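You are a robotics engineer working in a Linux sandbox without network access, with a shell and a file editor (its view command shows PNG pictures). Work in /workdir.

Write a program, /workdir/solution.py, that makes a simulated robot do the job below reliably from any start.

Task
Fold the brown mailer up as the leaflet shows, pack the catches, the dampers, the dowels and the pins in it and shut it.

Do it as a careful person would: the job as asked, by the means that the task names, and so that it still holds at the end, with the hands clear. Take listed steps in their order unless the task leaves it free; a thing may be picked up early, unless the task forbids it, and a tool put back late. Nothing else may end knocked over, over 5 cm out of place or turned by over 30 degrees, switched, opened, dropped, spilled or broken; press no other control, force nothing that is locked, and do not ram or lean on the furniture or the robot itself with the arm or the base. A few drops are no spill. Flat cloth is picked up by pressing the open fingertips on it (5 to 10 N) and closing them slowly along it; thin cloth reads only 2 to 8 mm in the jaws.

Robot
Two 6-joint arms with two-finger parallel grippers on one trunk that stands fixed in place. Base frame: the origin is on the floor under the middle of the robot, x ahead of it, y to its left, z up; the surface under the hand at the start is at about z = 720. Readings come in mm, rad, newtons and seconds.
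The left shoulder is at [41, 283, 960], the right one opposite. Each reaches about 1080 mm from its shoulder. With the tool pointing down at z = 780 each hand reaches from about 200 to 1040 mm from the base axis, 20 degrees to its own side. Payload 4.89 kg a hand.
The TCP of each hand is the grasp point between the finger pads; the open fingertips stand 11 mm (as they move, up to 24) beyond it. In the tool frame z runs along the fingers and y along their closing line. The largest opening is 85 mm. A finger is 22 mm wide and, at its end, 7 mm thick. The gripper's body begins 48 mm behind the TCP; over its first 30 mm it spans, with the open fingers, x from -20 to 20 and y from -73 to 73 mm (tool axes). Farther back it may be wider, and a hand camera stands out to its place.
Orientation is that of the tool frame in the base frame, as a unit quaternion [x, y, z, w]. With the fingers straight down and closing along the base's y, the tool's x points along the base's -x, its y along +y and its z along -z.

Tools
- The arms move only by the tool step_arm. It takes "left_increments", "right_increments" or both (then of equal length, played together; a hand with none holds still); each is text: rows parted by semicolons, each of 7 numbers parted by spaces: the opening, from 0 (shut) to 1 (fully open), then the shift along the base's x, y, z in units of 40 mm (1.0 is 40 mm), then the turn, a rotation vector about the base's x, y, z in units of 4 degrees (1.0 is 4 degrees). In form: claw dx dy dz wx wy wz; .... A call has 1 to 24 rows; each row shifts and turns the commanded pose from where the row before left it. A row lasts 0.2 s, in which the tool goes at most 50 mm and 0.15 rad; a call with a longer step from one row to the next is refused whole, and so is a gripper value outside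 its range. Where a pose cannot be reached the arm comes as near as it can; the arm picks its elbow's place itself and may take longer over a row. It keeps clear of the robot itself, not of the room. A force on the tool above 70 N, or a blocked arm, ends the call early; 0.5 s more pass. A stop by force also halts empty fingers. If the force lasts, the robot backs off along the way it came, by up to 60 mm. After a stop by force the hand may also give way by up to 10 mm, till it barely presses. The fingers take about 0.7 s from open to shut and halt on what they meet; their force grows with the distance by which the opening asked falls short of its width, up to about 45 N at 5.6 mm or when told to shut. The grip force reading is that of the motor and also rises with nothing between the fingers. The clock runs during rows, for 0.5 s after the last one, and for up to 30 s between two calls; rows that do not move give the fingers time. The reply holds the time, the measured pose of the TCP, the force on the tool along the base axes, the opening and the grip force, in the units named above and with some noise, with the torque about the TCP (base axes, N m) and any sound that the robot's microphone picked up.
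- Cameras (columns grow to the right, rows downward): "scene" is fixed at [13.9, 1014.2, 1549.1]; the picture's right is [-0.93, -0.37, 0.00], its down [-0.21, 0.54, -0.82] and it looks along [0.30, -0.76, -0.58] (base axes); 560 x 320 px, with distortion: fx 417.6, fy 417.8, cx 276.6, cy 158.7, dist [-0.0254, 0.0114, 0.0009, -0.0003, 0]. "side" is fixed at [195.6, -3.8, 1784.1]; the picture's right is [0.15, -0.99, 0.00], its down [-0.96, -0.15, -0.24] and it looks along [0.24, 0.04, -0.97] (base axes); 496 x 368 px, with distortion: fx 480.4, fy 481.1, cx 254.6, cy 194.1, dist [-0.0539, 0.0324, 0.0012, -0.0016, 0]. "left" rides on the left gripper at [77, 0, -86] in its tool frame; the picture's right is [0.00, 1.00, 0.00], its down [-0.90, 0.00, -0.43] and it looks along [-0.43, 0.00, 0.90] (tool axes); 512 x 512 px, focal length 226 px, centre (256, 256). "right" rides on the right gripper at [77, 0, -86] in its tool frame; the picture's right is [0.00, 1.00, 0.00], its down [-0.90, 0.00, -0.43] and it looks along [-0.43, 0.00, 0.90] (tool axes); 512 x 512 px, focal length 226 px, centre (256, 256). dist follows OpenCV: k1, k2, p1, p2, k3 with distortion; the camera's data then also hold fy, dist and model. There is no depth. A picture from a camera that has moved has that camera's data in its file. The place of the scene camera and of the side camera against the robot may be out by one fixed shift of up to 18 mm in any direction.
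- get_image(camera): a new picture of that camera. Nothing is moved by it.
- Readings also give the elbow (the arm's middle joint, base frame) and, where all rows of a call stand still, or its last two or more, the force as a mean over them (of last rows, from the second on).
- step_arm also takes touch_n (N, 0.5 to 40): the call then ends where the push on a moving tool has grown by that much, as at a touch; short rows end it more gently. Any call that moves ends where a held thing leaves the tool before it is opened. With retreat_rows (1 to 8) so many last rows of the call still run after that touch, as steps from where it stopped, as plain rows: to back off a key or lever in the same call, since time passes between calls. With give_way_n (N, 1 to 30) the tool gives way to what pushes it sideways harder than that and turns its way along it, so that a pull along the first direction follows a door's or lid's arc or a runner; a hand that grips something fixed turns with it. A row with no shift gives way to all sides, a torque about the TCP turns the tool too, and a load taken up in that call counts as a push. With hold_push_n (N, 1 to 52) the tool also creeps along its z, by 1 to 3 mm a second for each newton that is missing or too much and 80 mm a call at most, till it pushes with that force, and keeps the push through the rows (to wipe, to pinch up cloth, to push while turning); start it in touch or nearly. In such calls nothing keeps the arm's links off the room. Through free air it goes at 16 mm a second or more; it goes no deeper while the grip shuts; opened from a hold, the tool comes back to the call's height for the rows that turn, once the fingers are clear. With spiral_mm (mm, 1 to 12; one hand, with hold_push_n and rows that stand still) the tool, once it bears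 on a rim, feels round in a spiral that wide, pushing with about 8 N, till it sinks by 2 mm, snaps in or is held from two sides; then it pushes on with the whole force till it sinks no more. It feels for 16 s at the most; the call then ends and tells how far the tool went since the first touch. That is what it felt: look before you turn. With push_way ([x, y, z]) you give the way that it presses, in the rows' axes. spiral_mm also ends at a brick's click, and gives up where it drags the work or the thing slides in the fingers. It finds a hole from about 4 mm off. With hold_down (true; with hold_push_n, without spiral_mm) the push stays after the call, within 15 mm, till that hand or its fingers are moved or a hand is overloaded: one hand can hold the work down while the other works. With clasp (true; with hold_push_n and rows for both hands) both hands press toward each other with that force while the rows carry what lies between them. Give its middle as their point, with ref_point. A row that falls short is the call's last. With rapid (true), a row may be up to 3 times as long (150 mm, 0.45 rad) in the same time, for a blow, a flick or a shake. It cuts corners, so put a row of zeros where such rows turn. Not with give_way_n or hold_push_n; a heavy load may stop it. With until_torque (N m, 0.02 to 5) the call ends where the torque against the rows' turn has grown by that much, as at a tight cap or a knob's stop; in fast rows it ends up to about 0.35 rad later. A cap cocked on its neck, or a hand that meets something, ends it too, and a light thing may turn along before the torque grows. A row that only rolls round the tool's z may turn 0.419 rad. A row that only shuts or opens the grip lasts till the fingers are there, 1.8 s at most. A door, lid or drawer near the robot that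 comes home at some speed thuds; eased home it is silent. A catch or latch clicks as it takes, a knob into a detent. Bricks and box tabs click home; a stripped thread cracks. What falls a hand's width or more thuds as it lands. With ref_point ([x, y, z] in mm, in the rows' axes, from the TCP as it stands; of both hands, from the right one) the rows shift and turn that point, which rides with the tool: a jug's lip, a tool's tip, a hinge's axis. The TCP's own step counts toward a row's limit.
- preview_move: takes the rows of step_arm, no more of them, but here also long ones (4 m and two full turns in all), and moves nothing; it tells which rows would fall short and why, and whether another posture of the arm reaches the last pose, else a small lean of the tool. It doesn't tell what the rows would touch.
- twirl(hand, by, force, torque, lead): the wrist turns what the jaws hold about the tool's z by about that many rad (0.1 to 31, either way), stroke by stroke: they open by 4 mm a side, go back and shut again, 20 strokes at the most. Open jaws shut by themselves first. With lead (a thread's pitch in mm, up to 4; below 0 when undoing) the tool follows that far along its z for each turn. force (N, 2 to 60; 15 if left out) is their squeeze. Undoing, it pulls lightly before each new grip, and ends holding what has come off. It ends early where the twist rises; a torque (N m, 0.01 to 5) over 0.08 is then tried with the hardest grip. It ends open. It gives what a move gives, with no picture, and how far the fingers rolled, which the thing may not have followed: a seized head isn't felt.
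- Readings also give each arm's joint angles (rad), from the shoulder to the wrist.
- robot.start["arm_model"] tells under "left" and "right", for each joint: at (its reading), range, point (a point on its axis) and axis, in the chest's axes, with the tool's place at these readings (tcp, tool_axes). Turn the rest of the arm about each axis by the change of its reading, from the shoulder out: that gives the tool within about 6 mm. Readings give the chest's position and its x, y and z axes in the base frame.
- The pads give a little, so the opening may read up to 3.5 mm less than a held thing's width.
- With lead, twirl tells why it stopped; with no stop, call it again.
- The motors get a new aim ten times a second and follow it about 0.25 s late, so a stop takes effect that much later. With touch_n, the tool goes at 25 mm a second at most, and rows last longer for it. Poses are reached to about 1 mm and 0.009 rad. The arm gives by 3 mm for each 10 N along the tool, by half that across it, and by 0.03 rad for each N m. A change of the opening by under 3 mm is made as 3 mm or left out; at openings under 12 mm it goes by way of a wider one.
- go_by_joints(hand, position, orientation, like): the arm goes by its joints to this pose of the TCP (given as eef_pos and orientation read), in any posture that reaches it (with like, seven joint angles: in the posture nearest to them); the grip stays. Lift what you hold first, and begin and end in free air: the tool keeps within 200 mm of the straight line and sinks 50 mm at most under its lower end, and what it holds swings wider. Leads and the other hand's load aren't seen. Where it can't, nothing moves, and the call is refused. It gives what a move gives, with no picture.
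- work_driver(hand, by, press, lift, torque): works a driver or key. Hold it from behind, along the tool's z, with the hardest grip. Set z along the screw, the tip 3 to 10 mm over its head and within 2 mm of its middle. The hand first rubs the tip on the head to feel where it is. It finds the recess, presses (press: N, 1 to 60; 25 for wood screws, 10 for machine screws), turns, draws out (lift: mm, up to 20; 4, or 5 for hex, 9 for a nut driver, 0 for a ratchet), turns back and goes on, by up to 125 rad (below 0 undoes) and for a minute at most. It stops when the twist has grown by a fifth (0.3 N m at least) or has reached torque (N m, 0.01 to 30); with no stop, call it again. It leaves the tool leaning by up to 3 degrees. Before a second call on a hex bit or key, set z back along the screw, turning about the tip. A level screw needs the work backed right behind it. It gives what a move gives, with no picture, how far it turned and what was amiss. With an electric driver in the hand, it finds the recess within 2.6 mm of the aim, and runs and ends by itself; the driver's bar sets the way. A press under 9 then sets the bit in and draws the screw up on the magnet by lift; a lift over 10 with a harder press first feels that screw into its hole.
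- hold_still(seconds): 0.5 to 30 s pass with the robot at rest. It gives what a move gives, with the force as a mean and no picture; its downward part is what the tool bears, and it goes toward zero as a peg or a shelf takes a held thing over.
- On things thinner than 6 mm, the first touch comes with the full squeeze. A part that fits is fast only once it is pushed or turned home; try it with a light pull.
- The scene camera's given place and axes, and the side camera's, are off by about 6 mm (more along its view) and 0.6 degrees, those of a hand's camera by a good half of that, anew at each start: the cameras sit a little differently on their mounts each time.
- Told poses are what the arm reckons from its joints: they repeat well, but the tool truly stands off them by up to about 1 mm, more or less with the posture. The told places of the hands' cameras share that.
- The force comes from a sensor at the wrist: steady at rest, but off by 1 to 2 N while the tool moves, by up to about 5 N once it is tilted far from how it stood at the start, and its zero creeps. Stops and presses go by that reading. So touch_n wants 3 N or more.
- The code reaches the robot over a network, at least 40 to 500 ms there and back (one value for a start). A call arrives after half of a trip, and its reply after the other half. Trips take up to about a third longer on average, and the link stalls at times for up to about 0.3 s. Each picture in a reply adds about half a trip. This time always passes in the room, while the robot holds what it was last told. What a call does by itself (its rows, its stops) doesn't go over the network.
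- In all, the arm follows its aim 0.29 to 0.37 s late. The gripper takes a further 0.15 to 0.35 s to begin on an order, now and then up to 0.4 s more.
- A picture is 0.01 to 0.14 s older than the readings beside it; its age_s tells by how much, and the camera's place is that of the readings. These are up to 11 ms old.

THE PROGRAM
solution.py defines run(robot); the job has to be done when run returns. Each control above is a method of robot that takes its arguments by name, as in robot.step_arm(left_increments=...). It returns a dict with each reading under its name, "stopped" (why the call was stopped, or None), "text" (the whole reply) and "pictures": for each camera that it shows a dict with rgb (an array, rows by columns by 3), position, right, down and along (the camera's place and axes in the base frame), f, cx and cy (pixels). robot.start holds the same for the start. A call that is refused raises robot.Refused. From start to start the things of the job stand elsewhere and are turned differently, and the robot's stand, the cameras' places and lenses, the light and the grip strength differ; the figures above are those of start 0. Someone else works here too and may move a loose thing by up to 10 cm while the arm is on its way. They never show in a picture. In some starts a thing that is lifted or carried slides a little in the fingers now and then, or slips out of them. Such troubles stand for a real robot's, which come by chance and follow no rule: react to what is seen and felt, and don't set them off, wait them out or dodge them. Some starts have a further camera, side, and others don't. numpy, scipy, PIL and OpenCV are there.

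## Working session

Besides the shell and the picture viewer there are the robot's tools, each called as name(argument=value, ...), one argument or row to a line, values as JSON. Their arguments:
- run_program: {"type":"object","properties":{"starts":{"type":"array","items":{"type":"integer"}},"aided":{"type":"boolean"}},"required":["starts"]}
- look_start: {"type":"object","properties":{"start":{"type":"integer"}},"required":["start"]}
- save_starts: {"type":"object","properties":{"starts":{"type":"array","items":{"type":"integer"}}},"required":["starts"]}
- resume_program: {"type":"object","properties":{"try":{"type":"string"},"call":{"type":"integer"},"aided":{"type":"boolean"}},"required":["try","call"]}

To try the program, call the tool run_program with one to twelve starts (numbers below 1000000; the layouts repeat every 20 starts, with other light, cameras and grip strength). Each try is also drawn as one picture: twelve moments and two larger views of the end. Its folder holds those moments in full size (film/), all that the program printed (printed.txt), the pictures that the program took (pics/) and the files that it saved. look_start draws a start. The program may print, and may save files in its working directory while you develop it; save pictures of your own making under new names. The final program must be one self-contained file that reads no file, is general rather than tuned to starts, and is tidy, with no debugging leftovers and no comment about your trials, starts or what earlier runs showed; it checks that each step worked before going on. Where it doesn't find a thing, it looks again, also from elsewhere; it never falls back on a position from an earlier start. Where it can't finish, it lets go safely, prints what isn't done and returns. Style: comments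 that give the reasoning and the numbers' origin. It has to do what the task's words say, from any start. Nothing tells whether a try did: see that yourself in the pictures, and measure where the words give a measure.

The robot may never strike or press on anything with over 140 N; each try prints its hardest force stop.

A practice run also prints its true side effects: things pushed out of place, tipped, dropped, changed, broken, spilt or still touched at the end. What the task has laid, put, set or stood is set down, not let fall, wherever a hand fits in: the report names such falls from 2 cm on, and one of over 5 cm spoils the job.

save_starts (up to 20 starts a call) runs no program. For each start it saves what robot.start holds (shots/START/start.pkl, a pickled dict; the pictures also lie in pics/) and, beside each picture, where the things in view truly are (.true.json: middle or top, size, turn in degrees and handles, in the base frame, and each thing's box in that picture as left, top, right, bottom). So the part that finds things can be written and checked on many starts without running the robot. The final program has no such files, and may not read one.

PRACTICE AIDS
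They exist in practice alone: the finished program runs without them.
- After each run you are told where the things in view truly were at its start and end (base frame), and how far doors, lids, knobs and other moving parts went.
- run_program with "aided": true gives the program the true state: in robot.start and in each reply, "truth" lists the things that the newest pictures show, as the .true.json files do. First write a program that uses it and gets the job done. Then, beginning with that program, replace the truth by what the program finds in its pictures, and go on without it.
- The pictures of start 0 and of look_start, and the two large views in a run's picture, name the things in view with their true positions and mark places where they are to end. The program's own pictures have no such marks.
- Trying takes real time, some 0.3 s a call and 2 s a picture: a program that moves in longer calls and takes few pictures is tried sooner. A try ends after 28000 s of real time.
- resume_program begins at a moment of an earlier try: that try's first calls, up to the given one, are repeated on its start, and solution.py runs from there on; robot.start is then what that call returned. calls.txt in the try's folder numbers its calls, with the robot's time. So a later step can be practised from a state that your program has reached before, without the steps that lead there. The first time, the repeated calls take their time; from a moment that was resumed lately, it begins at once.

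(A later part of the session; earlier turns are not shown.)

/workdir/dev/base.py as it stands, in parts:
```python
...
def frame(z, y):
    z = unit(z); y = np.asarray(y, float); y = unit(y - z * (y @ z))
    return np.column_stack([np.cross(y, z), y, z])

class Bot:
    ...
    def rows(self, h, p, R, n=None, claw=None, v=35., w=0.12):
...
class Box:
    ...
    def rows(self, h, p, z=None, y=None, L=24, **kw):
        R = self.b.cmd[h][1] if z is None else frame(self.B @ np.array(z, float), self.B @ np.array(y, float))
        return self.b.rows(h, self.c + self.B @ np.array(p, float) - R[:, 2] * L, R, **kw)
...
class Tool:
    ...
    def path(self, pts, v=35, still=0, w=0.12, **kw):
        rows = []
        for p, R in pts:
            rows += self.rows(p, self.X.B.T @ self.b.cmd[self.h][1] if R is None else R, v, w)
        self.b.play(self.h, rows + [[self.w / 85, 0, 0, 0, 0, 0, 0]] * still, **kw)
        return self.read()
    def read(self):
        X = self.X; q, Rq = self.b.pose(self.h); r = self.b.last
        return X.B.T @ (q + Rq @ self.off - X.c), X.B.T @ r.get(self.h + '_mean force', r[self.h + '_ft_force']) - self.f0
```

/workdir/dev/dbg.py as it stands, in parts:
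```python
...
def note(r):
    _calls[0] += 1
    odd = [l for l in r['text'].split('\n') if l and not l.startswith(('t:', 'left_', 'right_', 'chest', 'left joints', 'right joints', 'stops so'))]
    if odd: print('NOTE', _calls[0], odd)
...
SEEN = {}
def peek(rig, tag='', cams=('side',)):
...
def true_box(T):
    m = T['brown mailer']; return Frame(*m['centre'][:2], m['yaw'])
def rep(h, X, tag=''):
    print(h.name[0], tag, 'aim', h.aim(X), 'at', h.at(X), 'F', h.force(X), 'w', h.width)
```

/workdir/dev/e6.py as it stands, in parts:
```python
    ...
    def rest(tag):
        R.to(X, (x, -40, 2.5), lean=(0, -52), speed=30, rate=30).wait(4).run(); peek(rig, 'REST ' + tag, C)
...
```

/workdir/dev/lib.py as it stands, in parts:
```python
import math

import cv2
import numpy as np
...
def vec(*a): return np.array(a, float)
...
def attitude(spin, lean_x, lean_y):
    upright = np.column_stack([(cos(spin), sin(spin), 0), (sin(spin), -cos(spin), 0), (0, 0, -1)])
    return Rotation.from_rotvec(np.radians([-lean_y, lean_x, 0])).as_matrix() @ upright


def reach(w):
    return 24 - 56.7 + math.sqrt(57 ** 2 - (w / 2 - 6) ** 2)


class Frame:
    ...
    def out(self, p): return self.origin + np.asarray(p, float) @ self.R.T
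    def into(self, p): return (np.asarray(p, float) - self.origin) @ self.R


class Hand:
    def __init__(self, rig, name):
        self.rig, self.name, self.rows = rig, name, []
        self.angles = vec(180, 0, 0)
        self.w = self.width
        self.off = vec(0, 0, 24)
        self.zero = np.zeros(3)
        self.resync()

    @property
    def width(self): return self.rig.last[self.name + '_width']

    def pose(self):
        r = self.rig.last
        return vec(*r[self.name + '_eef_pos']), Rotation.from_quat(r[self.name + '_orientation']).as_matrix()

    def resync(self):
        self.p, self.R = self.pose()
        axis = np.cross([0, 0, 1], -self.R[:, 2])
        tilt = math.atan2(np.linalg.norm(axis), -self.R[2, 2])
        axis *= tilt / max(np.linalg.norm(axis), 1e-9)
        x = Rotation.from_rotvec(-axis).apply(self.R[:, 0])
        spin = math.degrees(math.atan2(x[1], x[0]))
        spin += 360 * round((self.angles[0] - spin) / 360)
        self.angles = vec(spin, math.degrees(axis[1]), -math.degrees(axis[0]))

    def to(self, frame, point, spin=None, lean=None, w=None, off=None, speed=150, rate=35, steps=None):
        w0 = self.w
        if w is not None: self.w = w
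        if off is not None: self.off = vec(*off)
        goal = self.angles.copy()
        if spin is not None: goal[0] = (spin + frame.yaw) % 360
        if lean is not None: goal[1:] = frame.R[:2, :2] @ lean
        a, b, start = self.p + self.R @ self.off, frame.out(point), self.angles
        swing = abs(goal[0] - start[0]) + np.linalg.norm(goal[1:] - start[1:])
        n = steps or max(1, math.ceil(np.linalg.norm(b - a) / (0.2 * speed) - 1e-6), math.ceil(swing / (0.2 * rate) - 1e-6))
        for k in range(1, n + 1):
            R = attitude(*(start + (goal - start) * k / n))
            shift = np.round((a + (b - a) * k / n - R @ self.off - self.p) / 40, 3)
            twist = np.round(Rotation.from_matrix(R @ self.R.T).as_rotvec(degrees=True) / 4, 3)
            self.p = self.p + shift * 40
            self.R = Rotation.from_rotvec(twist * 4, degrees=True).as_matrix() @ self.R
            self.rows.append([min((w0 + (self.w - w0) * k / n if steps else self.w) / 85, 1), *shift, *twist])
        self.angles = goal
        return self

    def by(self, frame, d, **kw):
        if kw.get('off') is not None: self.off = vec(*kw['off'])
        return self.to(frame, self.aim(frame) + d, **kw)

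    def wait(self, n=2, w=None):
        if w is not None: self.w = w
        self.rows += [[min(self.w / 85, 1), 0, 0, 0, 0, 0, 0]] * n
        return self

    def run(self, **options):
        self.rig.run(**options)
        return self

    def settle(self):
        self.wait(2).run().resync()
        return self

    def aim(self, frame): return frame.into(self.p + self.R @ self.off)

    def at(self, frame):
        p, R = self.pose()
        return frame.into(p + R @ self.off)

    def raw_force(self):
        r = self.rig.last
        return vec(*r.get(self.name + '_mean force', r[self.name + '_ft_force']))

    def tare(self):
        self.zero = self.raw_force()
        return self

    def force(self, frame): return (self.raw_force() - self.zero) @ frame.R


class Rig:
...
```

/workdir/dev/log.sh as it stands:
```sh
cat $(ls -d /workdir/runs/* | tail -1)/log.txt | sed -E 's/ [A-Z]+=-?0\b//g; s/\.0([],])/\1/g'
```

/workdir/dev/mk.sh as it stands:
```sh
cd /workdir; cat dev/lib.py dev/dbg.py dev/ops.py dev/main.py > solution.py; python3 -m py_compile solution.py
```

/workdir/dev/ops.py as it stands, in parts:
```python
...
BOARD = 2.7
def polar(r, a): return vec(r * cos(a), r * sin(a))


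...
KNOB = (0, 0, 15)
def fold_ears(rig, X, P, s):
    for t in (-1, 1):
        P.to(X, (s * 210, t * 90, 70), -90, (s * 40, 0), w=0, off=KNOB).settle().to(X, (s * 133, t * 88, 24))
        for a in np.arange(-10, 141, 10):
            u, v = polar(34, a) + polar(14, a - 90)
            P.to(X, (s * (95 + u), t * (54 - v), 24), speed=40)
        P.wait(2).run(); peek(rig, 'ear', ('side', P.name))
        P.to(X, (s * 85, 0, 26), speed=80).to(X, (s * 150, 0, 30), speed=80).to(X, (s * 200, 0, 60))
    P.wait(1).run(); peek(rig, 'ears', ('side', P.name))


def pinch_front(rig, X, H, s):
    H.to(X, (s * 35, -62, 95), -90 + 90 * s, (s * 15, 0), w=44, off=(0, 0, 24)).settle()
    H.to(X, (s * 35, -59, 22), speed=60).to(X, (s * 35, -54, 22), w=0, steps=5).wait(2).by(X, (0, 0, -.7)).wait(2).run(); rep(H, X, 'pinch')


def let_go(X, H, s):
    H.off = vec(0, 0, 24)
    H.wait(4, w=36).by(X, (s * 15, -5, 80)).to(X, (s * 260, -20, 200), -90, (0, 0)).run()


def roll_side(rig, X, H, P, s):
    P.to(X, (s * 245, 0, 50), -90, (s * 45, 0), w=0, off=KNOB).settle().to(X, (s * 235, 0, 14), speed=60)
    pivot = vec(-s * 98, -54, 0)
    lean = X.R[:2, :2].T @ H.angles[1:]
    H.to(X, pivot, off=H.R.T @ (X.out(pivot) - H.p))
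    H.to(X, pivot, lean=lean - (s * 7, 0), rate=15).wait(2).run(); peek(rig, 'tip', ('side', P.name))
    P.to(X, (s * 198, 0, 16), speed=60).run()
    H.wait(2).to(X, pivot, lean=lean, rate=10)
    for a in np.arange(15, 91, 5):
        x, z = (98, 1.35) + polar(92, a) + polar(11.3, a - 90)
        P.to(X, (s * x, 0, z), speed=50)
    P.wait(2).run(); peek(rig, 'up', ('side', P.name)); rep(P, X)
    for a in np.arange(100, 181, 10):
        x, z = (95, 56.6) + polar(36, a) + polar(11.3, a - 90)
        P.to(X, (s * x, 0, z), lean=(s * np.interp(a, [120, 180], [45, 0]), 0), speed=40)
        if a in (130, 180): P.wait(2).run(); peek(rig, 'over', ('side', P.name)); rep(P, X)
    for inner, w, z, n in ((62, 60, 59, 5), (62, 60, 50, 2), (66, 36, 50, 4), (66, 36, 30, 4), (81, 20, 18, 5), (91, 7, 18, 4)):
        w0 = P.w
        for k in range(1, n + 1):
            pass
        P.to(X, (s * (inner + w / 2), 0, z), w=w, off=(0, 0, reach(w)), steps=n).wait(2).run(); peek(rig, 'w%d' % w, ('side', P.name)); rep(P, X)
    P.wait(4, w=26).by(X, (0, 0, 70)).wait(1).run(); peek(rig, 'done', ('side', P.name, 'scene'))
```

resume_program(
  try="026_start15",
  call=27,
  aided=true,
)

```text
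start 15: the program ran to its end; ended at 195 s after 83 calls; force stops 0; side effects: wr box front is still touched; picture: runs/029_start15/film.png
truly, at the start (base frame, mm): brown mailer middle [435.0, 15.0, 721.0], turned -97.0 degrees; catches middle [494.0, 334.0, 729.0], turned -6.0 degrees; brown mailer inside top [439.0, 14.0, 723.0], turned -97.0 degrees; dampers middle [599.0, 290.0, 729.0], turned 107.0 degrees; dowels middle [502.0, -266.0, 729.0], turned 2.0 degrees; pins middle [390.0, -317.0, 729.0], turned -91.0 degrees; brown mailer right lid wing middle [583.0, -111.0, 721.0], turned to 0.0 degrees (shut 90.0, open 0.0); brown mailer right back ear middle [500.0, -113.0, 721.0], turned to 0.0 degrees (shut 90.0, open 0.0); brown mailer tuck flap middle [671.0, -14.0, 721.0], turned to -0.0 degrees (shut 90.0, open 0.0); mailer leaflet middle [822.0, 32.0, 853.0], turned -80.0 degrees; brown mailer lid middle [595.0, -5.0, 721.0], turned to -0.0 degrees (shut 90.0, open 0.0); brown mailer right inner wall middle [412.0, -171.0, 721.0], turned to 0.0 degrees (shut 90.0, open 0.0); brown mailer left lid wing middle [609.0, 101.0, 721.0], turned to 0.0 degrees (shut 90.0, open 0.0); brown mailer right wall top middle [416.0, -141.0, 721.0], turned to 0.0 degrees (shut 90.0, open 0.0); brown mailer back wall middle [516.0, 5.0, 721.0], turned to -0.0 degrees (shut 90.0, open 0.0); brown mailer right outer wall middle [420.0, -111.0, 721.0], turned to -0.0 degrees (shut 90.0, open 0.0)
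truly, at the end (base frame, mm): brown mailer middle [440.0, 17.0, 722.0], turned -90.0 degrees; catches middle [494.0, 334.0, 729.0], turned -6.0 degrees; brown mailer inside top [444.0, 17.0, 723.0], turned -90.0 degrees; dampers middle [599.0, 290.0, 729.0], turned 107.0 degrees; dowels middle [502.0, -266.0, 729.0], turned 2.0 degrees; pins middle [390.0, -317.0, 729.0], turned -91.0 degrees; brown mailer front wall middle [386.0, 17.0, 749.0], turned to 89.5 degrees (shut 90.0, open 0.0); brown mailer left front ear middle [407.0, 123.0, 748.0], turned to 60.7 degrees (shut 90.0, open 0.0); brown mailer right back ear middle [485.0, -85.0, 755.0], turned to 72.8 degrees (shut 90.0, open 0.0); brown mailer right front ear middle [407.0, -89.0, 748.0], turned to 61.5 degrees (shut 90.0, open 0.0); brown mailer right lid wing middle [540.0, -90.0, 820.0], turned to 0.1 degrees (shut 90.0, open 0.0); brown mailer left outer wall middle [440.0, 143.0, 722.0], turned to 1.0 degrees (shut 90.0, open 0.0); brown mailer right outer wall middle [440.0, -109.0, 722.0], turned to -0.5 degrees (shut 90.0, open 0.0); brown mailer left back ear middle [485.0, 119.0, 755.0], turned to 71.6 degrees (shut 90.0, open 0.0); brown mailer right inner wall middle [440.0, -163.0, 743.0], turned to -0.2 degrees (shut 90.0, open 0.0); brown mailer right wall top middle [440.0, -139.0, 724.0], turned to 39.6 degrees (shut 90.0, open 0.0)
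truly, parts that move: brown mailer right lid wing turns from 90 (shut) to 0 (open) degrees: 0 at the start, 0 to 0.1 on the way, 0.1 at the end; brown mailer right back ear turns from 90 (shut) to 0 (open) degrees: 0 at the start, -0.1 to 136.3 on the way, 72.8 at the end; brown mailer tuck flap turns from 90 (shut) to 0 (open) degrees: -0 at the start, -0 to -0 on the way, 0 at the end; brown mailer lid turns from 90 (shut) to 0 (open) degrees: -0 at the start, -0.6 to 1 on the way, -0.5 at the end; brown mailer right inner wall turns from 90 (shut) to 0 (open) degrees: 0 at the start, -0.2 to 2 on the way, -0.2 at the end; brown mailer left lid wing turns from 90 (shut) to 0 (open) degrees: 0 at the start, -0.1 to 0.2 on the way, -0.1 at the end; brown mailer right wall top turns from 90 (shut) to 0 (open) degrees: 0 at the start, 0 to 39.6 on the way, 39.6 at the end; brown mailer back wall turns from 90 (shut) to 0 (open) degrees: -0 at the start, -0 to 134.3 on the way, 65 at the end
```

```bash
cd /workdir; sh dev/log.sh
```

```text
r pinch aim [ 25.  -39.5 134.9] at [ 24.5 -39.  135. ] F [ 0.8 -1.2  2.1] w 2.9
#3  BW=54 LOW=2 ROW=2 ([458, 12, 766], -97, 55)
r over aim [ 25.  -20.    0.5] at [ 24.4 -19.5   1.9] F [-0.9  3.1  3.6] w 2.9
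#7  BW=134 L=1 ([453, 13, 760], -97, 135)
#10 rest BW=86 ([415, 17, 776], -97, 87)
r down aim [ 25.  -54.    1.3] at [ 24.3 -53.3   2.3] F [ 0.2 -0.4  2.5] w 2.9
#14  BW=60 FW=79 ([435, 12, 722], -97, 1)
r over aim [ 25.  -54.    0.5] at [ 24.4 -53.3   1.4] F [0.1 1.5 2.4] w 2.9
#17  BW=56 FW=135 LFE=-1 L=-1 RFE=-1 ([441, 17, 721], -90, 0)
r back aim [ 25.  -54.    0.5] at [ 24.2 -53.5   1.1] F [-0.3  0.7  1.7] w 2.9
#20  BW=58 FW=90 LFE=-1 L=-1 RFE=-1 ([440, 17, 721], -90, 0)
#24 ear BW=59 FW=90 LFE=144 RFE=-1 ([440, 17, 722], -90, 0)
#28 ear BW=68 FW=90 LBE=134 LFE=77 RFE=-1 ([441, 17, 722], -90, 0)
#31 ears BW=65 FW=90 LBE=72 LFE=61 RFE=-1 ([440, 17, 722], -90, 0)
l pinch aim [-35.  -54.   21.3] at [-35.1 -53.3  22. ] F [ 1.5 -0.6  3.1] w 2.9
#36  BW=64 FW=90 LBE=72 LFE=61 RFE=-1 ([440, 18, 721], -90, 0)
#40 ear BW=63 FW=90 LBE=72 LFE=61 RFE=145 ([441, 19, 721], -89, 0)
#44 ear BW=68 FW=90 LFE=61 RBE=136 RFE=78 ([440, 18, 721], -90, 0)
#47 ears BW=66 FW=90 LBE=72 LFE=61 RBE=73 RFE=61 ([440, 18, 721], -90, 0)
#51 tip BW=66 FW=89 LBE=72 LFE=61 LOW=6 RFE=61 ([440, 19, 732], -90, 6)
#55 up FW=89 LBE=72 LFE=61 LOW=1 RBE=73 RFE=62 RWT=40 ([440, 17, 722], -90, 0)
r  aim [109.3  -0.   93.3] at [110.1  -0.1  93.2] F [-0.8  3.6 -0.6] w 0.0
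#58 over FW=90 LBE=72 LFE=61 LOW=1 RBE=73 RFE=62 RWT=40 ([440, 17, 722], -90, 0)
r  aim [80.5  0.  91.5] at [81.4  0.3 90.9] F [-0.6  3.  -0.8] w 0.0
#61 over BW=65 FW=90 LBE=72 LFE=61 LOW=1 RBE=73 RFE=62 ([440, 17, 722], -90, 0)
r  aim [59.   0.  67.9] at [59.6  0.5 67.9] F [-0.2  0.1 -0. ] w 0.0
#64 w60 FW=90 LBE=72 LFE=61 LOW=1 RBE=73 RFE=62 RWT=40 ([440, 17, 722], -90, 0)
r  aim [92.  0. 59.] at [92.2  0.6 58.9] F [-0.6 -0.  -0. ] w 60.3
#67 w60 FW=90 LBE=72 LFE=61 LOW=1 RBE=73 RFE=62 RWT=40 ([440, 17, 722], -90, 0)
r  aim [92.  0. 50.] at [92.2  0.4 49.8] F [-0.2  0.3 -0. ] w 60.3
#70 w36 BW=65 FW=90 LFE=61 LOW=1 RBE=73 RFE=62 RWT=40 ([440, 17, 722], -90, 0)
r  aim [84.  0. 50.] at [84.9  0.3 49.7] F [ 0.3  0.1 -0.3] w 36.0
#73 w36 BW=65 FW=90 LFE=61 LOW=1 RBE=73 RFE=62 RWT=40 ([440, 17, 722], -90, 0)
r  aim [84.  0. 30.] at [84.9  0.5 29.9] F [-0.3  0.1  0.4] w 36.0
#76 w20 BW=65 FW=90 LBE=72 LFE=61 LOW=1 RBE=73 RFE=62 RWT=40 ([440, 17, 722], -90, 0)
r  aim [91.  0. 18.] at [91.7  0.  17.5] F [-0.8 -0.   0.4] w 20.0
#79 w7 BW=65 FW=90 LFE=61 LOW=1 RBE=73 RFE=62 RWT=40 ([440, 17, 722], -90, 0)
r  aim [94.5  0.  18. ] at [95.1  0.5 17.8] F [-0.4 -0.4  0.2] w 7.5
#83 done FW=90 LBE=72 LFE=61 LOW=1 RBE=73 RFE=62 RWT=40 ([440, 17, 722], -90, 0)
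```

```bash
cd /workdir
python3 - <<'E'
s=open('dev/lib.py').read()
s=s.replace('''        self.p, self.R = self.pose()
        axis =''','''        self.p, self.R = self.pose()
        self.read_angles()

    def read_angles(self):
        axis =''')
a=s.index("            R = attitude(*(start"); b=s.index("        self.angles = goal")
s=s[:a]+'''            R = attitude(*(start + (goal - start) * k / n))
            self.step(a + (b - a) * k / n - R @ self.off, R, w0 + (self.w - w0) * k / n if steps else self.w)
'''+s[b:]
s=s.replace('''    def by(self''','''    def step(self, p, R, w):
        shift = np.round((p - self.p) / 40, 3)
        twist = np.round(Rotation.from_matrix(R @ self.R.T).as_rotvec(degrees=True) / 4, 3)
        self.p = self.p + shift * 40
        self.R = Rotation.from_rotvec(twist * 4, degrees=True).as_matrix() @ self.R
        self.rows.append([min(w / 85, 1), *shift, *twist])

    def swing(self, frame, pivot, turn, rate=20):
        pivot, turn, p, R = frame.out(pivot), frame.R @ turn, self.p, self.R
        n = max(1, math.ceil(np.linalg.norm(turn) / (0.2 * rate)))
        for k in range(1, n + 1):
            part = Rotation.from_rotvec(turn * k / n, degrees=True).as_matrix()
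            self.step(pivot + part @ (p - pivot), part @ R, self.w)
        self.read_angles()
        return self

    def by(self''')
open('dev/lib.py','w').write(s)
s=open('dev/ops.py').read()
s=s.replace("np.arange(-10, 141, 10)","np.arange(-10, 151, 10)")
s=s.replace("P.to(X, (s * 85, 0, 26), speed=80).to(X, (s * 150, 0, 30), speed=80).to(X, (s * 200, 0, 60))","P.to(X, (s * 72, t * 8, 30), speed=80).to(X, (s * 100, t * 8, 85), speed=100).to(X, (s * 200, t * 8, 85))")
a=s.index("    pivot = vec(-s * 98"); b=s.index("    for a in np.arange(15, 91, 5)")
s=s[:a]+'''    pivot, hinge = vec(-s * 98, -54, 0), vec(0, -54, BOARD / 2)
    H.swing(X, hinge, (20, 0, 0)).swing(X, pivot, (0, -s * 7, 0)).wait(2).run(); peek(rig, 'tip', ('side', P.name))
    P.to(X, (s * 198, 0, 16), speed=60).run()
    H.wait(2).swing(X, pivot, (0, s * 7, 0), rate=10)
'''+s[b:]
s=s.replace("    P.wait(2).run(); peek(rig, 'up', ('side', P.name)); rep(P, X)\n","    P.wait(2).run(); peek(rig, 'up', ('side', P.name)); rep(P, X)\n    H.swing(X, hinge, (-20, 0, 0)).run()\n")
s=s.replace('''        w0 = P.w
        for k in range(1, n + 1):
            pass
''','')
open('dev/ops.py','w').write(s)
E
cat > dev/main.py <<'E'
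def run(robot):
    rig = Rig(robot); L, R = rig.left, rig.right
    X1 = Frame(440, 17, -90)
    L.angles[0] = 180; R.angles[0] = 270; L.resync(); R.resync(); R.off = vec(0, 0, 44); R.w = 0; L.w = 0
    fold_ears(rig, X1, L, -1)
    let_go(X1, R, 1); pinch_front(rig, X1, L, -1)
    peek(rig, '', ('side', 'right')); X1 = true_box(SEEN)
    fold_ears(rig, X1, R, 1)
    roll_side(rig, X1, L, R, 1)
E
sh dev/mk.sh; sed -n '44,50p' runs/029_start15/calls.txt | cut -c1-150
```

```text
44 94.3 s get_image
45 97.1 s step_arm
46 97.3 s get_image
47 97.6 s get_image
48 100.4 s step_arm
49 105.6 s step_arm
50 105.9 s get_image
```

resume_program(
  try="029_start15",
  call=45,
  aided=true,
)

```text
start 15: the program ran to its end; ended at 199 s after 64 calls; force stops 0; side effects: wr box front is still touched; picture: runs/030_start15/film.png
truly, at the start (base frame, mm): brown mailer middle [435.0, 15.0, 721.0], turned -97.0 degrees; catches middle [494.0, 334.0, 729.0], turned -6.0 degrees; brown mailer inside top [439.0, 14.0, 723.0], turned -97.0 degrees; dampers middle [599.0, 290.0, 729.0], turned 107.0 degrees; dowels middle [502.0, -266.0, 729.0], turned 2.0 degrees; pins middle [390.0, -317.0, 729.0], turned -91.0 degrees; brown mailer right lid wing middle [583.0, -111.0, 721.0], turned to 0.0 degrees (shut 90.0, open 0.0); brown mailer right back ear middle [500.0, -113.0, 721.0], turned to 0.0 degrees (shut 90.0, open 0.0); brown mailer tuck flap middle [671.0, -14.0, 721.0], turned to -0.0 degrees (shut 90.0, open 0.0); mailer leaflet middle [822.0, 32.0, 853.0], turned -80.0 degrees; brown mailer lid middle [595.0, -5.0, 721.0], turned to -0.0 degrees (shut 90.0, open 0.0); brown mailer right inner wall middle [412.0, -171.0, 721.0], turned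 to 0.0 degrees (shut 90.0, open 0.0); brown mailer left lid wing middle [609.0, 101.0, 721.0], turned to 0.0 degrees (shut 90.0, open 0.0); brown mailer right wall top middle [416.0, -141.0, 721.0], turned to 0.0 degrees (shut 90.0, open 0.0); brown mailer back wall middle [516.0, 5.0, 721.0], turned to -0.0 degrees (shut 90.0, open 0.0); brown mailer right outer wall middle [420.0, -111.0, 721.0], turned to -0.0 degrees (shut 90.0, open 0.0)
truly, at the end (base frame, mm): brown mailer middle [440.0, 17.0, 722.0], turned -90.0 degrees; catches middle [494.0, 334.0, 729.0], turned -6.0 degrees; brown mailer inside top [444.0, 17.0, 723.0], turned -90.0 degrees; dampers middle [599.0, 290.0, 729.0], turned 107.0 degrees; dowels middle [502.0, -266.0, 729.0], turned 2.0 degrees; pins middle [390.0, -317.0, 729.0], turned -91.0 degrees; brown mailer front wall middle [386.0, 17.0, 749.0], turned to 90.0 degrees (shut 90.0, open 0.0); brown mailer right inner wall middle [440.0, -95.0, 786.0], turned to 63.1 degrees (shut 90.0, open 0.0); brown mailer left front ear middle [410.0, 115.0, 748.0], turned to 82.5 degrees (shut 90.0, open 0.0); brown mailer right wall top middle [440.0, -117.0, 768.0], turned to 32.1 degrees (shut 90.0, open 0.0); brown mailer right back ear middle [485.0, -84.0, 755.0], turned to 77.1 degrees (shut 90.0, open 0.0); brown mailer right front ear middle [409.0, -80.0, 748.0], turned to 86.4 degrees (shut 90.0, open 0.0); brown mailer right outer wall middle [440.0, -99.0, 743.0], turned to 50.9 degrees (shut 90.0, open 0.0); brown mailer right lid wing middle [543.0, -91.0, 818.0], turned to 0.1 degrees (shut 90.0, open 0.0); brown mailer left outer wall middle [440.0, 143.0, 722.0], turned to 0.7 degrees (shut 90.0, open 0.0); brown mailer left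 back ear middle [486.0, 117.0, 755.0], turned to 75.9 degrees (shut 90.0, open 0.0)
truly, parts that move: brown mailer right lid wing turns from 90 (shut) to 0 (open) degrees: 0 at the start, 0 to 0.1 on the way, 0.1 at the end; brown mailer right back ear turns from 90 (shut) to 0 (open) degrees: 0 at the start, -0.1 to 143.5 on the way, 77.1 at the end; brown mailer tuck flap turns from 90 (shut) to 0 (open) degrees: -0 at the start, -0 to -0 on the way, 0 at the end; brown mailer lid turns from 90 (shut) to 0 (open) degrees: -0 at the start, -0.6 to 1 on the way, -0.6 at the end; brown mailer right inner wall turns from 90 (shut) to 0 (open) degrees: 0 at the start, 0 to 109.3 on the way, 63.1 at the end; brown mailer left lid wing turns from 90 (shut) to 0 (open) degrees: 0 at the start, 0 to 0.2 on the way, 0.1 at the end; brown mailer right wall top turns from 90 (shut) to 0 (open) degrees: 0 at the start, 0 to 62 on the way, 32.1 at the end; brown mailer back wall turns from 90 (shut) to 0 (open) degrees: -0 at the start, -0 to 134.3 on the way, 62.8 at the end
```

```bash
cd /workdir; sh dev/log.sh
```

```text
#4 ear BW=59 FW=90 LFE=153 RFE=-1 ([440, 17, 721], -90, 0)
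#8 ear BW=67 FW=90 LBE=142 LFE=83 RFE=-1 ([441, 17, 722], -90, 0)
#11 ears BW=63 FW=90 LBE=76 LFE=83 RFE=-1 ([440, 17, 721], -90, 0)
l pinch aim [-35.  -54.   21.3] at [-35.3 -53.9  21.1] F [ 1.2 -0.7  2.3] w 2.9
#16  BW=62 FW=90 LBE=76 LFE=83 L=-1 RFE=-1 ([440, 17, 721], -90, 0)
#20 ear BW=62 FW=90 LBE=76 LFE=83 RFE=153 ([440, 18, 721], -89, 0)
#24 ear BW=66 FW=90 LFE=83 RBE=143 RFE=82 ([440, 18, 721], -90, 0)
#27 ears BW=63 FW=90 LBE=76 LFE=83 RBE=77 ([440, 18, 721], -90, 0)
#31 tip BW=62 FW=70 LBE=76 LFE=83 LOW=6 RFE=82 ([439, 18, 733], -90, 7)
#35 up FW=70 LBE=76 LFE=83 LOW=1 RBE=87 RFE=88 RIW=4 ROW=86 RWT=5 ([440, 18, 721], -90, 0)
r  aim [109.3  -0.   93.3] at [109.5  -0.4  93.1] F [ 0.5  3.5 -1. ] w 0.0
#39 over FW=90 LBE=76 LFE=83 LOW=1 RBE=93 RFE=90 RIW=12 ROW=90 RWT=29 ([440, 19, 721], -89, 0)
r  aim [80.5  0.  91.4] at [80.6  0.1 91.4] F [ 2.1  3.1 -0.2] w 0.0
#42 over BW=62 FW=90 LFE=83 LOW=1 RBE=100 RFE=90 RIW=30 ROW=90 RWT=62 ([440, 18, 721], -90, 0)
r  aim [59.   0.  67.9] at [59.8  0.1 68.4] F [1.4 0.9 4.3] w 0.0
#45 w60 FW=90 LBE=76 LFE=82 LOW=1 RBE=83 RFE=89 RIW=44 ROW=78 RWT=59 ([440, 17, 721], -90, 0)
r  aim [92.  0. 59.] at [91.5 -0.4 59.3] F [-2.9 -0.5  3.5] w 60.9
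#48 w60 FW=90 LBE=76 LFE=82 LOW=1 RBE=85 RFE=89 RIW=72 ROW=82 RWT=41 ([440, 17, 722], -90, 0)
r  aim [92.  0. 50.] at [91.4 -0.2 50.5] F [-2.5 -1.5  4.7] w 61.2
#51 w36 FW=90 LBE=76 LFE=82 LOW=1 RBE=90 RFE=89 RIW=82 ROW=86 RWT=34 ([440, 18, 722], -90, 0)
r  aim [84.  0. 50.] at [84.5 -0.2 49.5] F [0.4 0.2 1.3] w 37.7
NOTE 52 ['stopped in row 4 (right hand): the held thing left the tool; the commanded pose is now the measured one']
#54 w36 BW=62 FW=90 LFE=82 LOW=1 RBE=89 RFE=89 RIW=92 ROW=88 RWT=40 ([440, 17, 721], -90, 0)
r  aim [83.5  0.3 36.6] at [83.5  0.3 36.6] F [-1.5 -0.1  2.6] w 36.5
#57 w20 BW=62 FW=90 LFE=82 LOW=1 RBE=90 RFE=90 RIW=109 ROW=90 RWT=33 ([440, 17, 721], -90, 0)
r  aim [91. -0. 18.] at [85.6  0.8 30.5] F [-13.7  -4.9  33.4] w 29.3
#60 w7 BW=63 FW=90 LFE=82 LOW=1 RBE=89 RFE=89 RIW=109 ROW=89 RWT=33 ([440, 16, 721], -90, 0)
r  aim [94.5 -0.  18. ] at [86.7  1.1 30.5] F [-18.6  -4.7  31.6] w 29.3
NOTE 61 ['stopped in row 8 (right hand): the held thing left the tool; the commanded pose is now the measured one']
#64 done FW=90 LBE=76 LFE=82 LOW=1 RBE=77 RFE=86 RIW=63 ROW=51 RWT=32 ([440, 17, 722], -90, 0)
```

```bash
cd /workdir; ls runs/030_start15/pics | grep png | tail -22 | tr '\n' ' '; cat > dev/v.py <<'E'
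import cv2,sys,glob,numpy as np
# v.py run file[:x0,y0,x1,y1] ... -> /tmp/v.png, each tile 400 high
d=sorted(glob.glob('/workdir/runs/%s*'%sys.argv[1]))[-1]; T=[]
import os; H=int(os.environ.get('H',400)); N=int(os.environ.get('N',3))
for a in sys.argv[2:]:
    n,_,c=a.partition(':'); im=cv2.imread(sorted(glob.glob(d+'/pics/%s*.png'%n))[0])
    if c: x0,y0,x1,y1=map(int,c.split(',')); im=im[y0:y1,x0:x1]
    T.append(cv2.resize(im,(int(im.shape[1]*H/im.shape[0]),H),interpolation=cv2.INTER_CUBIC))
rows=[np.hstack(T[i:i+N]) for i in range(0,len(T),N)]; W=max(r.shape[1] for r in rows)
cv2.imwrite('/tmp/v.png',np.vstack([np.pad(r,((0,0),(0,W-r.shape[1]),(0,0))) for r in rows]))
E
```

```text
099_right.png 102_side.png 103_right.png 107_side.png 108_right.png 110_side.png 111_right.png 114_side.png 115_right.png 117_side.png 118_right.png 120_side.png 121_right.png 123_side.png 124_right.png 127_side.png 128_right.png 130_side.png 131_right.png 133_side.png 134_right.png 135_scene.png 
```

```bash
cd /workdir; python3 dev/v.py 030 108:100,60,412,372 111:100,60,412,372 115:100,60,412,372 124:100,60,412,372 128:100,60,412,372 133:180,120,430,370
```

```text
(no output)
```

View /tmp/v.png

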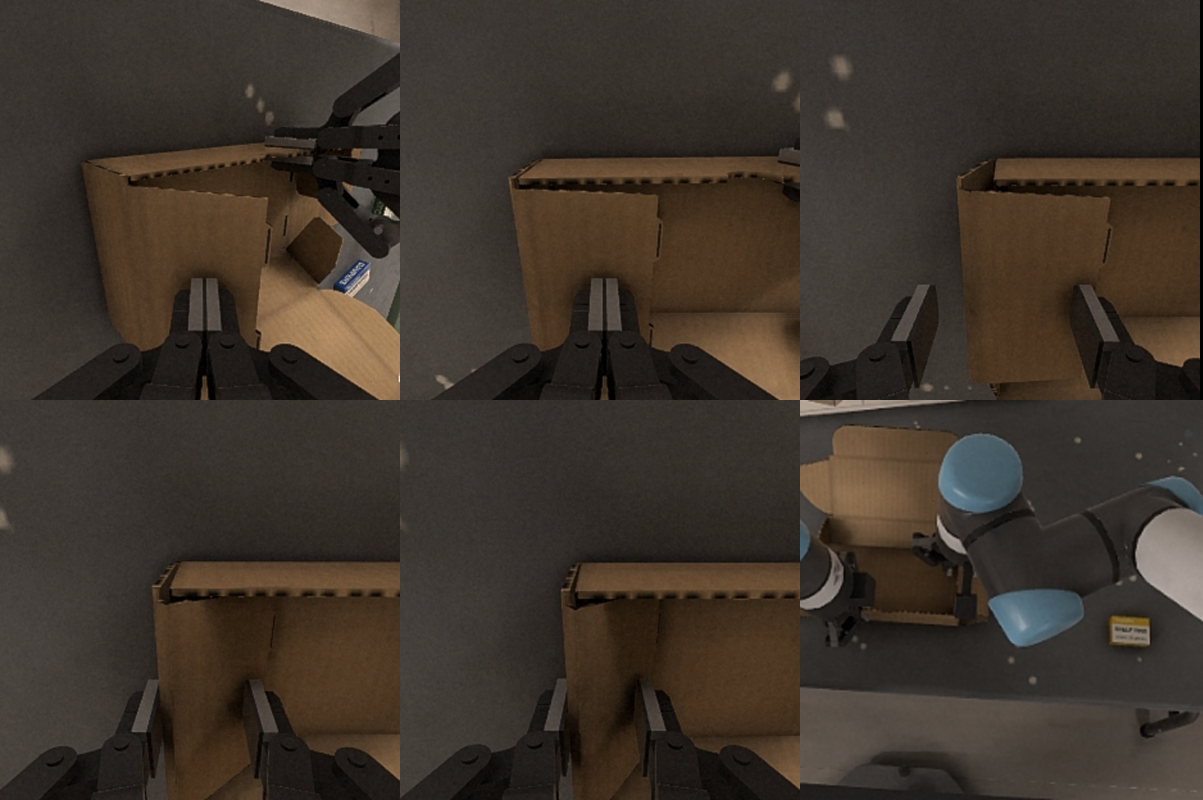

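```bash
cd /workdir
python3 - <<'E'
s=open('dev/lib.py').read()
a=s.index('class Hand:')
s=s[:a]+'''class Hand:
    def __init__(self, rig, name):
        self.rig, self.name, self.path = rig, name, []
        self.angles = vec(180, 0, 0)
        self.w = self.width
        self.off = vec(0, 0, 24)
        self.zero = np.zeros(3)
        self.resync()

    @property
    def width(self): return self.rig.last[self.name + '_width']

    def pose(self):
        r = self.rig.last
        return vec(*r[self.name + '_eef_pos']), Rotation.from_quat(r[self.name + '_orientation']).as_matrix()

    def resync(self):
        self.p, self.R = self.sent = self.pose()
        self.read_angles()
        return self

    def read_angles(self):
        axis = np.cross([0, 0, 1], -self.R[:, 2])
        tilt = math.atan2(np.linalg.norm(axis), -self.R[2, 2])
        axis *= tilt / max(np.linalg.norm(axis), 1e-9)
        x = Rotation.from_rotvec(-axis).apply(self.R[:, 0])
        spin = math.degrees(math.atan2(x[1], x[0]))
        spin += 360 * round((self.angles[0] - spin) / 360)
        self.angles = vec(spin, math.degrees(axis[1]), -math.degrees(axis[0]))

    def step(self, p, R, w):
        self.p, self.R = p, R
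        self.path.append((p, R, w))

    def to(self, frame, point, spin=None, lean=None, w=None, off=None, speed=150, rate=35, steps=None):
        w0 = self.w
        if w is not None: self.w = w
        if off is not None: self.off = vec(*off)
        goal = self.angles.copy()
        if spin is not None: goal[0] = (spin + frame.yaw) % 360
        if lean is not None: goal[1:] = frame.R[:2, :2] @ lean
        a, b, start = self.p + self.R @ self.off, frame.out(point), self.angles
        swing = abs(goal[0] - start[0]) + np.linalg.norm(goal[1:] - start[1:])
        n = steps or max(1, math.ceil(np.linalg.norm(b - a) / (0.2 * speed) - 1e-6), math.ceil(swing / (0.2 * rate) - 1e-6))
        for k in range(1, n + 1):
            R = attitude(*(start + (goal - start) * k / n))
            self.step(a + (b - a) * k / n - R @ self.off, R, w0 + (self.w - w0) * k / n if steps else self.w)
        self.angles = goal
        return self

    def swing(self, frame, pivot, turn, rate=20):
        pivot, turn, p, R = frame.out(pivot), frame.R @ turn, self.p, self.R
        n = max(1, math.ceil(np.linalg.norm(turn) / (0.2 * rate)))
        for k in range(1, n + 1):
            part = Rotation.from_rotvec(turn * k / n, degrees=True).as_matrix()
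            self.step(pivot + part @ (p - pivot), part @ R, self.w)
        self.read_angles()
        return self

    def by(self, frame, d, **kw):
        if kw.get('off') is not None: self.off = vec(*kw['off'])
        return self.to(frame, self.aim(frame) + d, **kw)

    def wait(self, n=2, w=None):
        if w is not None: self.w = w
        self.path += [(self.p, self.R, self.w)] * n
        return self

    def run(self, **options):
        self.rig.run(**options)
        return self

    def settle(self): return self.wait(2).run().resync()

    def rows(self, poses):
        text = []
        for p, R, w in poses:
            shift = np.round((p - self.sent[0]) / 40, 3)
            twist = np.round(Rotation.from_matrix(R @ self.sent[1].T).as_rotvec(degrees=True) / 4, 3)
            self.sent = self.sent[0] + shift * 40, Rotation.from_rotvec(twist * 4, degrees=True).as_matrix() @ self.sent[1]
            text.append(' '.join('%.3f' % v for v in (min(w / 85, 1), *shift, *twist)))
        return '; '.join(text)

    def aim(self, frame): return frame.into(self.p + self.R @ self.off)

    def at(self, frame):
        p, R = self.pose()
        return frame.into(p + R @ self.off)

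    def raw_force(self):
        r = self.rig.last
        return vec(*r.get(self.name + '_mean force', r[self.name + '_ft_force']))

    def tare(self):
        self.zero = self.raw_force()
        return self

    def force(self, frame): return (self.raw_force() - self.zero) @ frame.R


class Rig:
    def __init__(self, robot):
        self.robot, self.last = robot, robot.start
        self.left, self.right = Hand(self, 'left'), Hand(self, 'right')

    def run(self, **options):
        hands = [h for h in (self.left, self.right) if h.path]
        n = max(len(h.path) for h in hands)
        paths = {h: h.wait(n - len(h.path)).path for h in hands}
        for h in hands: h.path = []
        i = 0
        while i < n:
            self.last = self.robot.step_arm(**{h.name + '_increments': h.rows(paths[h][i:i + 24]) for h in hands}, **options)
            note(self.last)
            why = self.last['stopped']
            if why and 'left the tool' in why:
                i += int(re.search(r'in row (\\d+)', self.last['text']).group(1)) - 1
                for h in hands: h.sent = h.pose()
            elif why or 'now the measured' in self.last['text']:
                for h in hands: h.resync()
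                return False
            else:
                i += 24
        return True
'''
s=s.replace("import math\n","import math\nimport re\n")
open('dev/lib.py','w').write(s)
s=open('dev/ops.py').read()
s=s[:s.index('def roll_side')]+'''def raise_side(rig, X, H, P, s, t):
    """t: -1 where H holds the front wall, +1 where it holds the lid."""
    P.to(X, (s * 245, 0, 50), -90, (s * 45, 0), w=0, off=KNOB).settle().to(X, (s * 235, 0, 14), speed=60)
    pivot = vec(-s * 98, 0, 0)
    H.swing(X, pivot, (0, -s * 7, 0)).wait(2).run(); peek(rig, 'tip', ('side', P.name))
    P.to(X, (s * 198, 0, 16), speed=60).run()
    H.wait(2).swing(X, pivot, (0, s * 7, 0), rate=10)
    push_side(rig, X, P, s, 15)


def push_side(rig, X, P, s, start):
    for a in np.arange(start, 91, 5):
        x, z = (98, 1.35) + polar(92, a) + polar(11.3, a - 90)
        P.to(X, (s * x, 0, z), speed=50)
    P.wait(2).run(); peek(rig, 'up', ('side', P.name)); rep(P, X)


def pinch_lid(rig, X, H, s, sag):
    hinge, x, w = vec(54, BOARD / 2), s * 50, 60
    at = lambda r, a, back=0: (x, *(hinge + polar(r, a) + polar(back, a - 90)))
    H.to(X, (s * 200, 60, 260), -90 + 90 * s, (0, 10), w=w, off=(0, 0, 24)).to(X, at(235, sag), lean=(0, 18)).settle()
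    H.to(X, at(180, sag), speed=80).to(X, at(175, 72), speed=60).to(X, at(150, 72), w=30, steps=4).to(X, at(150, 72), w=0, steps=4).wait(3).run(); rep(H, X, 'lid')
    peek(rig, 'lid', ('side', 'left'))


def roll_side(rig, X, P, s):
    for a in np.arange(100, 181, 10):
        x, z = (95, 56.6) + polar(36, a) + polar(11.3, a - 90)
        P.to(X, (s * x, 0, z), lean=(s * np.interp(a, [120, 180], [45, 0]), np.interp(a, [120, 170], [0, -10])), speed=40)
        if a in (180,): P.wait(2).run(); peek(rig, 'over', ('side', P.name)); rep(P, X)
    for inner, w, z, n in ((62, 56, 59, 5), (62, 56, 50, 2), (66, 36, 50, 4), (66, 36, 30, 4), (81, 20, 18, 5), (91, 7, 18, 4)):
        P.to(X, (s * (inner + w / 2), 0, z), w=w, off=(0, 0, reach(w)), steps=n).wait(2).run(); peek(rig, 'w%d' % w, ('side', P.name)); rep(P, X)
    P.wait(4, w=26).by(X, (0, -12, 70)).wait(1).run(); peek(rig, 'done', ('side', P.name, 'scene'))
'''
open('dev/ops.py','w').write(s)
E
cat > dev/main.py <<'E'
def run(robot):
    rig = Rig(robot); L, R = rig.left, rig.right
    X = Frame(440, 18, -90)
    L.angles[0] = 90; R.angles[0] = 180; L.resync(); R.resync(); R.off = vec(*KNOB); R.w = 0; L.w = 0
    R.to(X, (200, 0, 110), speed=80).run(); peek(rig, 'rel', ('side', 'right'))
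    L.swing(X, (0, -54, 1.35), (-20, 0, 0)).run()
    pinch_lid(rig, X, R, 1, 63)
    let_go(X, L, -1); peek(rig, 'free', ('side', 'left'))
    raise_side(rig, X, R, L, -1, 1)
    R.swing(X, (0, 54, 1.35), (19, 0, 0)).wait(2).run(); rep(R, X); peek(rig, 'stand', ('side', 'left'))
    roll_side(rig, X, L, -1)
E
sh dev/mk.sh; sed -n '76,82p' runs/030_start15/calls.txt | cut -c1-150
```

```text
76 162.1 s get_image
77 163.9 s step_arm
78 168.3 s step_arm
79 168.6 s get_image
80 168.9 s get_image
81 170.8 s step_arm
82 173.3 s step_arm
```

resume_program(
  try="030_start15",
  call=78,
  aided=true,
)

```text
start 15: the program ran to its end; ended at 237 s after 49 calls; force stops 0; side effects: wr box lid is still touched; wr box flap is still touched; picture: runs/031_start15/film.png
truly, at the start (base frame, mm): brown mailer middle [435.0, 15.0, 721.0], turned -97.0 degrees; catches middle [494.0, 334.0, 729.0], turned -6.0 degrees; brown mailer inside top [439.0, 14.0, 723.0], turned -97.0 degrees; dampers middle [599.0, 290.0, 729.0], turned 107.0 degrees; dowels middle [502.0, -266.0, 729.0], turned 2.0 degrees; pins middle [390.0, -317.0, 729.0], turned -91.0 degrees; brown mailer right lid wing middle [583.0, -111.0, 721.0], turned to 0.0 degrees (shut 90.0, open 0.0); brown mailer right back ear middle [500.0, -113.0, 721.0], turned to 0.0 degrees (shut 90.0, open 0.0); brown mailer tuck flap middle [671.0, -14.0, 721.0], turned to -0.0 degrees (shut 90.0, open 0.0); mailer leaflet middle [822.0, 32.0, 853.0], turned -80.0 degrees; brown mailer lid middle [595.0, -5.0, 721.0], turned to -0.0 degrees (shut 90.0, open 0.0); brown mailer right inner wall middle [412.0, -171.0, 721.0], turned to 0.0 degrees (shut 90.0, open 0.0); brown mailer left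 lid wing middle [609.0, 101.0, 721.0], turned to 0.0 degrees (shut 90.0, open 0.0); brown mailer right wall top middle [416.0, -141.0, 721.0], turned to 0.0 degrees (shut 90.0, open 0.0); brown mailer back wall middle [516.0, 5.0, 721.0], turned to -0.0 degrees (shut 90.0, open 0.0); brown mailer right outer wall middle [420.0, -111.0, 721.0], turned to -0.0 degrees (shut 90.0, open 0.0)
truly, at the end (base frame, mm): brown mailer middle [428.0, 26.0, 727.0], turned -90.0 degrees; catches middle [494.0, 334.0, 729.0], turned -6.0 degrees; brown mailer inside top [432.0, 26.0, 729.0], turned -90.0 degrees; dampers middle [599.0, 290.0, 729.0], turned 107.0 degrees; dowels middle [502.0, -266.0, 729.0], turned 2.0 degrees; pins middle [390.0, -317.0, 729.0], turned -91.0 degrees; brown mailer left inner wall middle [428.0, 132.0, 796.0], turned to 66.6 degrees (shut 90.0, open 0.0); brown mailer tuck flap middle [490.0, 16.0, 910.0], turned to 1.9 degrees (shut 90.0, open 0.0); brown mailer left wall top middle [428.0, 156.0, 781.0], turned to 33.9 degrees (shut 90.0, open 0.0); brown mailer left lid wing middle [489.0, 127.0, 841.0], turned to 0.1 degrees (shut 90.0, open 0.0); brown mailer left front ear middle [388.0, 122.0, 765.0], turned to 82.7 degrees (shut 90.0, open 0.0); brown mailer left outer wall middle [428.0, 140.0, 755.0], turned to 50.7 degrees (shut 90.0, open 0.0); brown mailer lid middle [490.0, 20.0, 834.0], turned to 6.4 degrees (shut 90.0, open 0.0); brown mailer right lid wing middle [490.0, -87.0, 829.0], turned to 0.1 degrees (shut 90.0, open 0.0); brown mailer front wall middle [366.0, 24.0, 753.0], turned to 72.2 degrees (shut 90.0, open 0.0); brown mailer back wall middle [486.0, 25.0, 754.0], turned to 82.8 degrees (shut 90.0, open 0.0)
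truly, parts that move: brown mailer right lid wing turns from 90 (shut) to 0 (open) degrees: 0 at the start, 0 to 0.1 on the way, 0.1 at the end; brown mailer right back ear turns from 90 (shut) to 0 (open) degrees: 0 at the start, 0 to 143.5 on the way, 77 at the end; brown mailer tuck flap turns from 90 (shut) to 0 (open) degrees: -0 at the start, -0 to 1.9 on the way, 1.9 at the end; brown mailer lid turns from 90 (shut) to 0 (open) degrees: -0 at the start, -0.6 to 6.4 on the way, 6.4 at the end; brown mailer right inner wall turns from 90 (shut) to 0 (open) degrees: 0 at the start, 0 to 4.3 on the way, 1.3 at the end; brown mailer left lid wing turns from 90 (shut) to 0 (open) degrees: 0 at the start, 0 to 0.2 on the way, 0.1 at the end; brown mailer right wall top turns from 90 (shut) to 0 (open) degrees: 0 at the start, 0 to 5.1 on the way, 1.3 at the end; brown mailer back wall turns from 90 (shut) to 0 (open) degrees: -0 at the start, -0 to 86.5 on the way, 82.8 at the end
```

```bash
cd /workdir; sh dev/log.sh
```

```text
#3 rel BW=62 FW=70 LBE=76 LFE=83 LOW=1 RFE=82 RIW=1 ROW=41 RWT=1 ([440, 18, 721], -90, 0)
r lid aim [ 50.  100.4 144. ] at [ 49.8  99.9 143.6] F [-0.6  0.9 -0.5] w 3.2
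#9 lid BW=72 FW=90 LBE=76 LFE=82 LOW=1 RFE=85 ([439, 18, 722], -90, 0)
#12 free BW=71 RBE=77 RFE=82 RIW=1 ROW=40 RWT=1 ([439, 17, 722], -90, 0)
#16 tip BW=71 LBE=76 LFE=82 LOW=1 L=1 RBE=77 ([438, 16, 733], -90, 7)
#20 up BW=71 LBE=87 LFE=87 LIW=5 LOW=84 LWT=5 L=2 ([436, 14, 724], -89, 1)
l  aim [-109.3    0.    93.4] at [-109.9   -0.1   93.3] F [1.2 0.5 0.7] w 0.0
r  aim [ 50.   51.4 151.3] at [ 50.   51.5 151.8] F [0.4 0.8 1.1] w 2.9
#23 stand BW=86 LBE=89 LFE=88 LIW=4 LOW=86 LWT=5 L=4 TF=1 ([434, 16, 722], -90, 0)
#26 over BW=86 LBE=90 LFE=101 LIW=30 LOW=90 LWT=64 L=4 TF=1 ([434, 16, 722], -90, 0)
l  aim [-59.    0.   67.9] at [-59.3  -0.2  69.6] F [-0.8 -0.7  4.2] w 0.0
#29 w56 BW=86 LBE=88 LFE=86 LIW=41 LOW=80 LWT=62 L=4 TF=1 ([433, 18, 721], -90, 0)
l  aim [-90.   0.  59.] at [-89.9  -0.5  60.1] F [ 2.3 -0.9  4.5] w 57.1
#32 w56 BW=86 LBE=88 LFE=87 LIW=68 LOW=83 LWT=46 L=4 TF=1 ([433, 18, 722], -90, 0)
l  aim [-90.   0.  50.] at [-90.   -0.4  51.3] F [1.8 0.3 5. ] w 57.1
#35 w36 BW=86 LBE=89 LFE=90 LIW=76 LOW=86 LWT=41 L=4 TF=1 ([434, 18, 722], -90, 0)
l  aim [-84.   0.  50.] at [-84.8   0.   50.6] F [-0.1 -0.7  3.8] w 37.7
NOTE 36 ['stopped in row 4 (left hand): the held thing left the tool; the commanded pose is now the measured one']
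#39 w36 BW=86 LBE=89 LFE=89 LIW=95 LOW=88 LWT=44 L=4 TF=1 ([434, 18, 722], -90, 0)
l  aim [-84.   0.  30.] at [-83.7   0.3  31.3] F [ 1.1 -0.2  4.9] w 36.8
#42 w20 BW=86 LBE=89 LFE=89 LIW=111 LOW=89 LWT=41 L=4 TF=1 ([434, 19, 721], -90, 0)
l  aim [-91.   0.  18.] at [-87.3   0.5  24.7] F [ 9.8 -2.  18.5] w 27.3
#45 w7 BW=86 LBE=90 LFE=89 LIW=114 LOW=90 LWT=44 L=4 TF=1 ([434, 20, 721], -91, 0)
l  aim [-94.5   0.   18. ] at [-90.4   0.8  22.8] F [11.9 -1.2 13.4] w 23.5
#49 done FW=72 LBE=81 LFE=83 LIW=67 LOW=51 LWT=34 L=6 TF=2 ([428, 26, 727], -90, 3)
```

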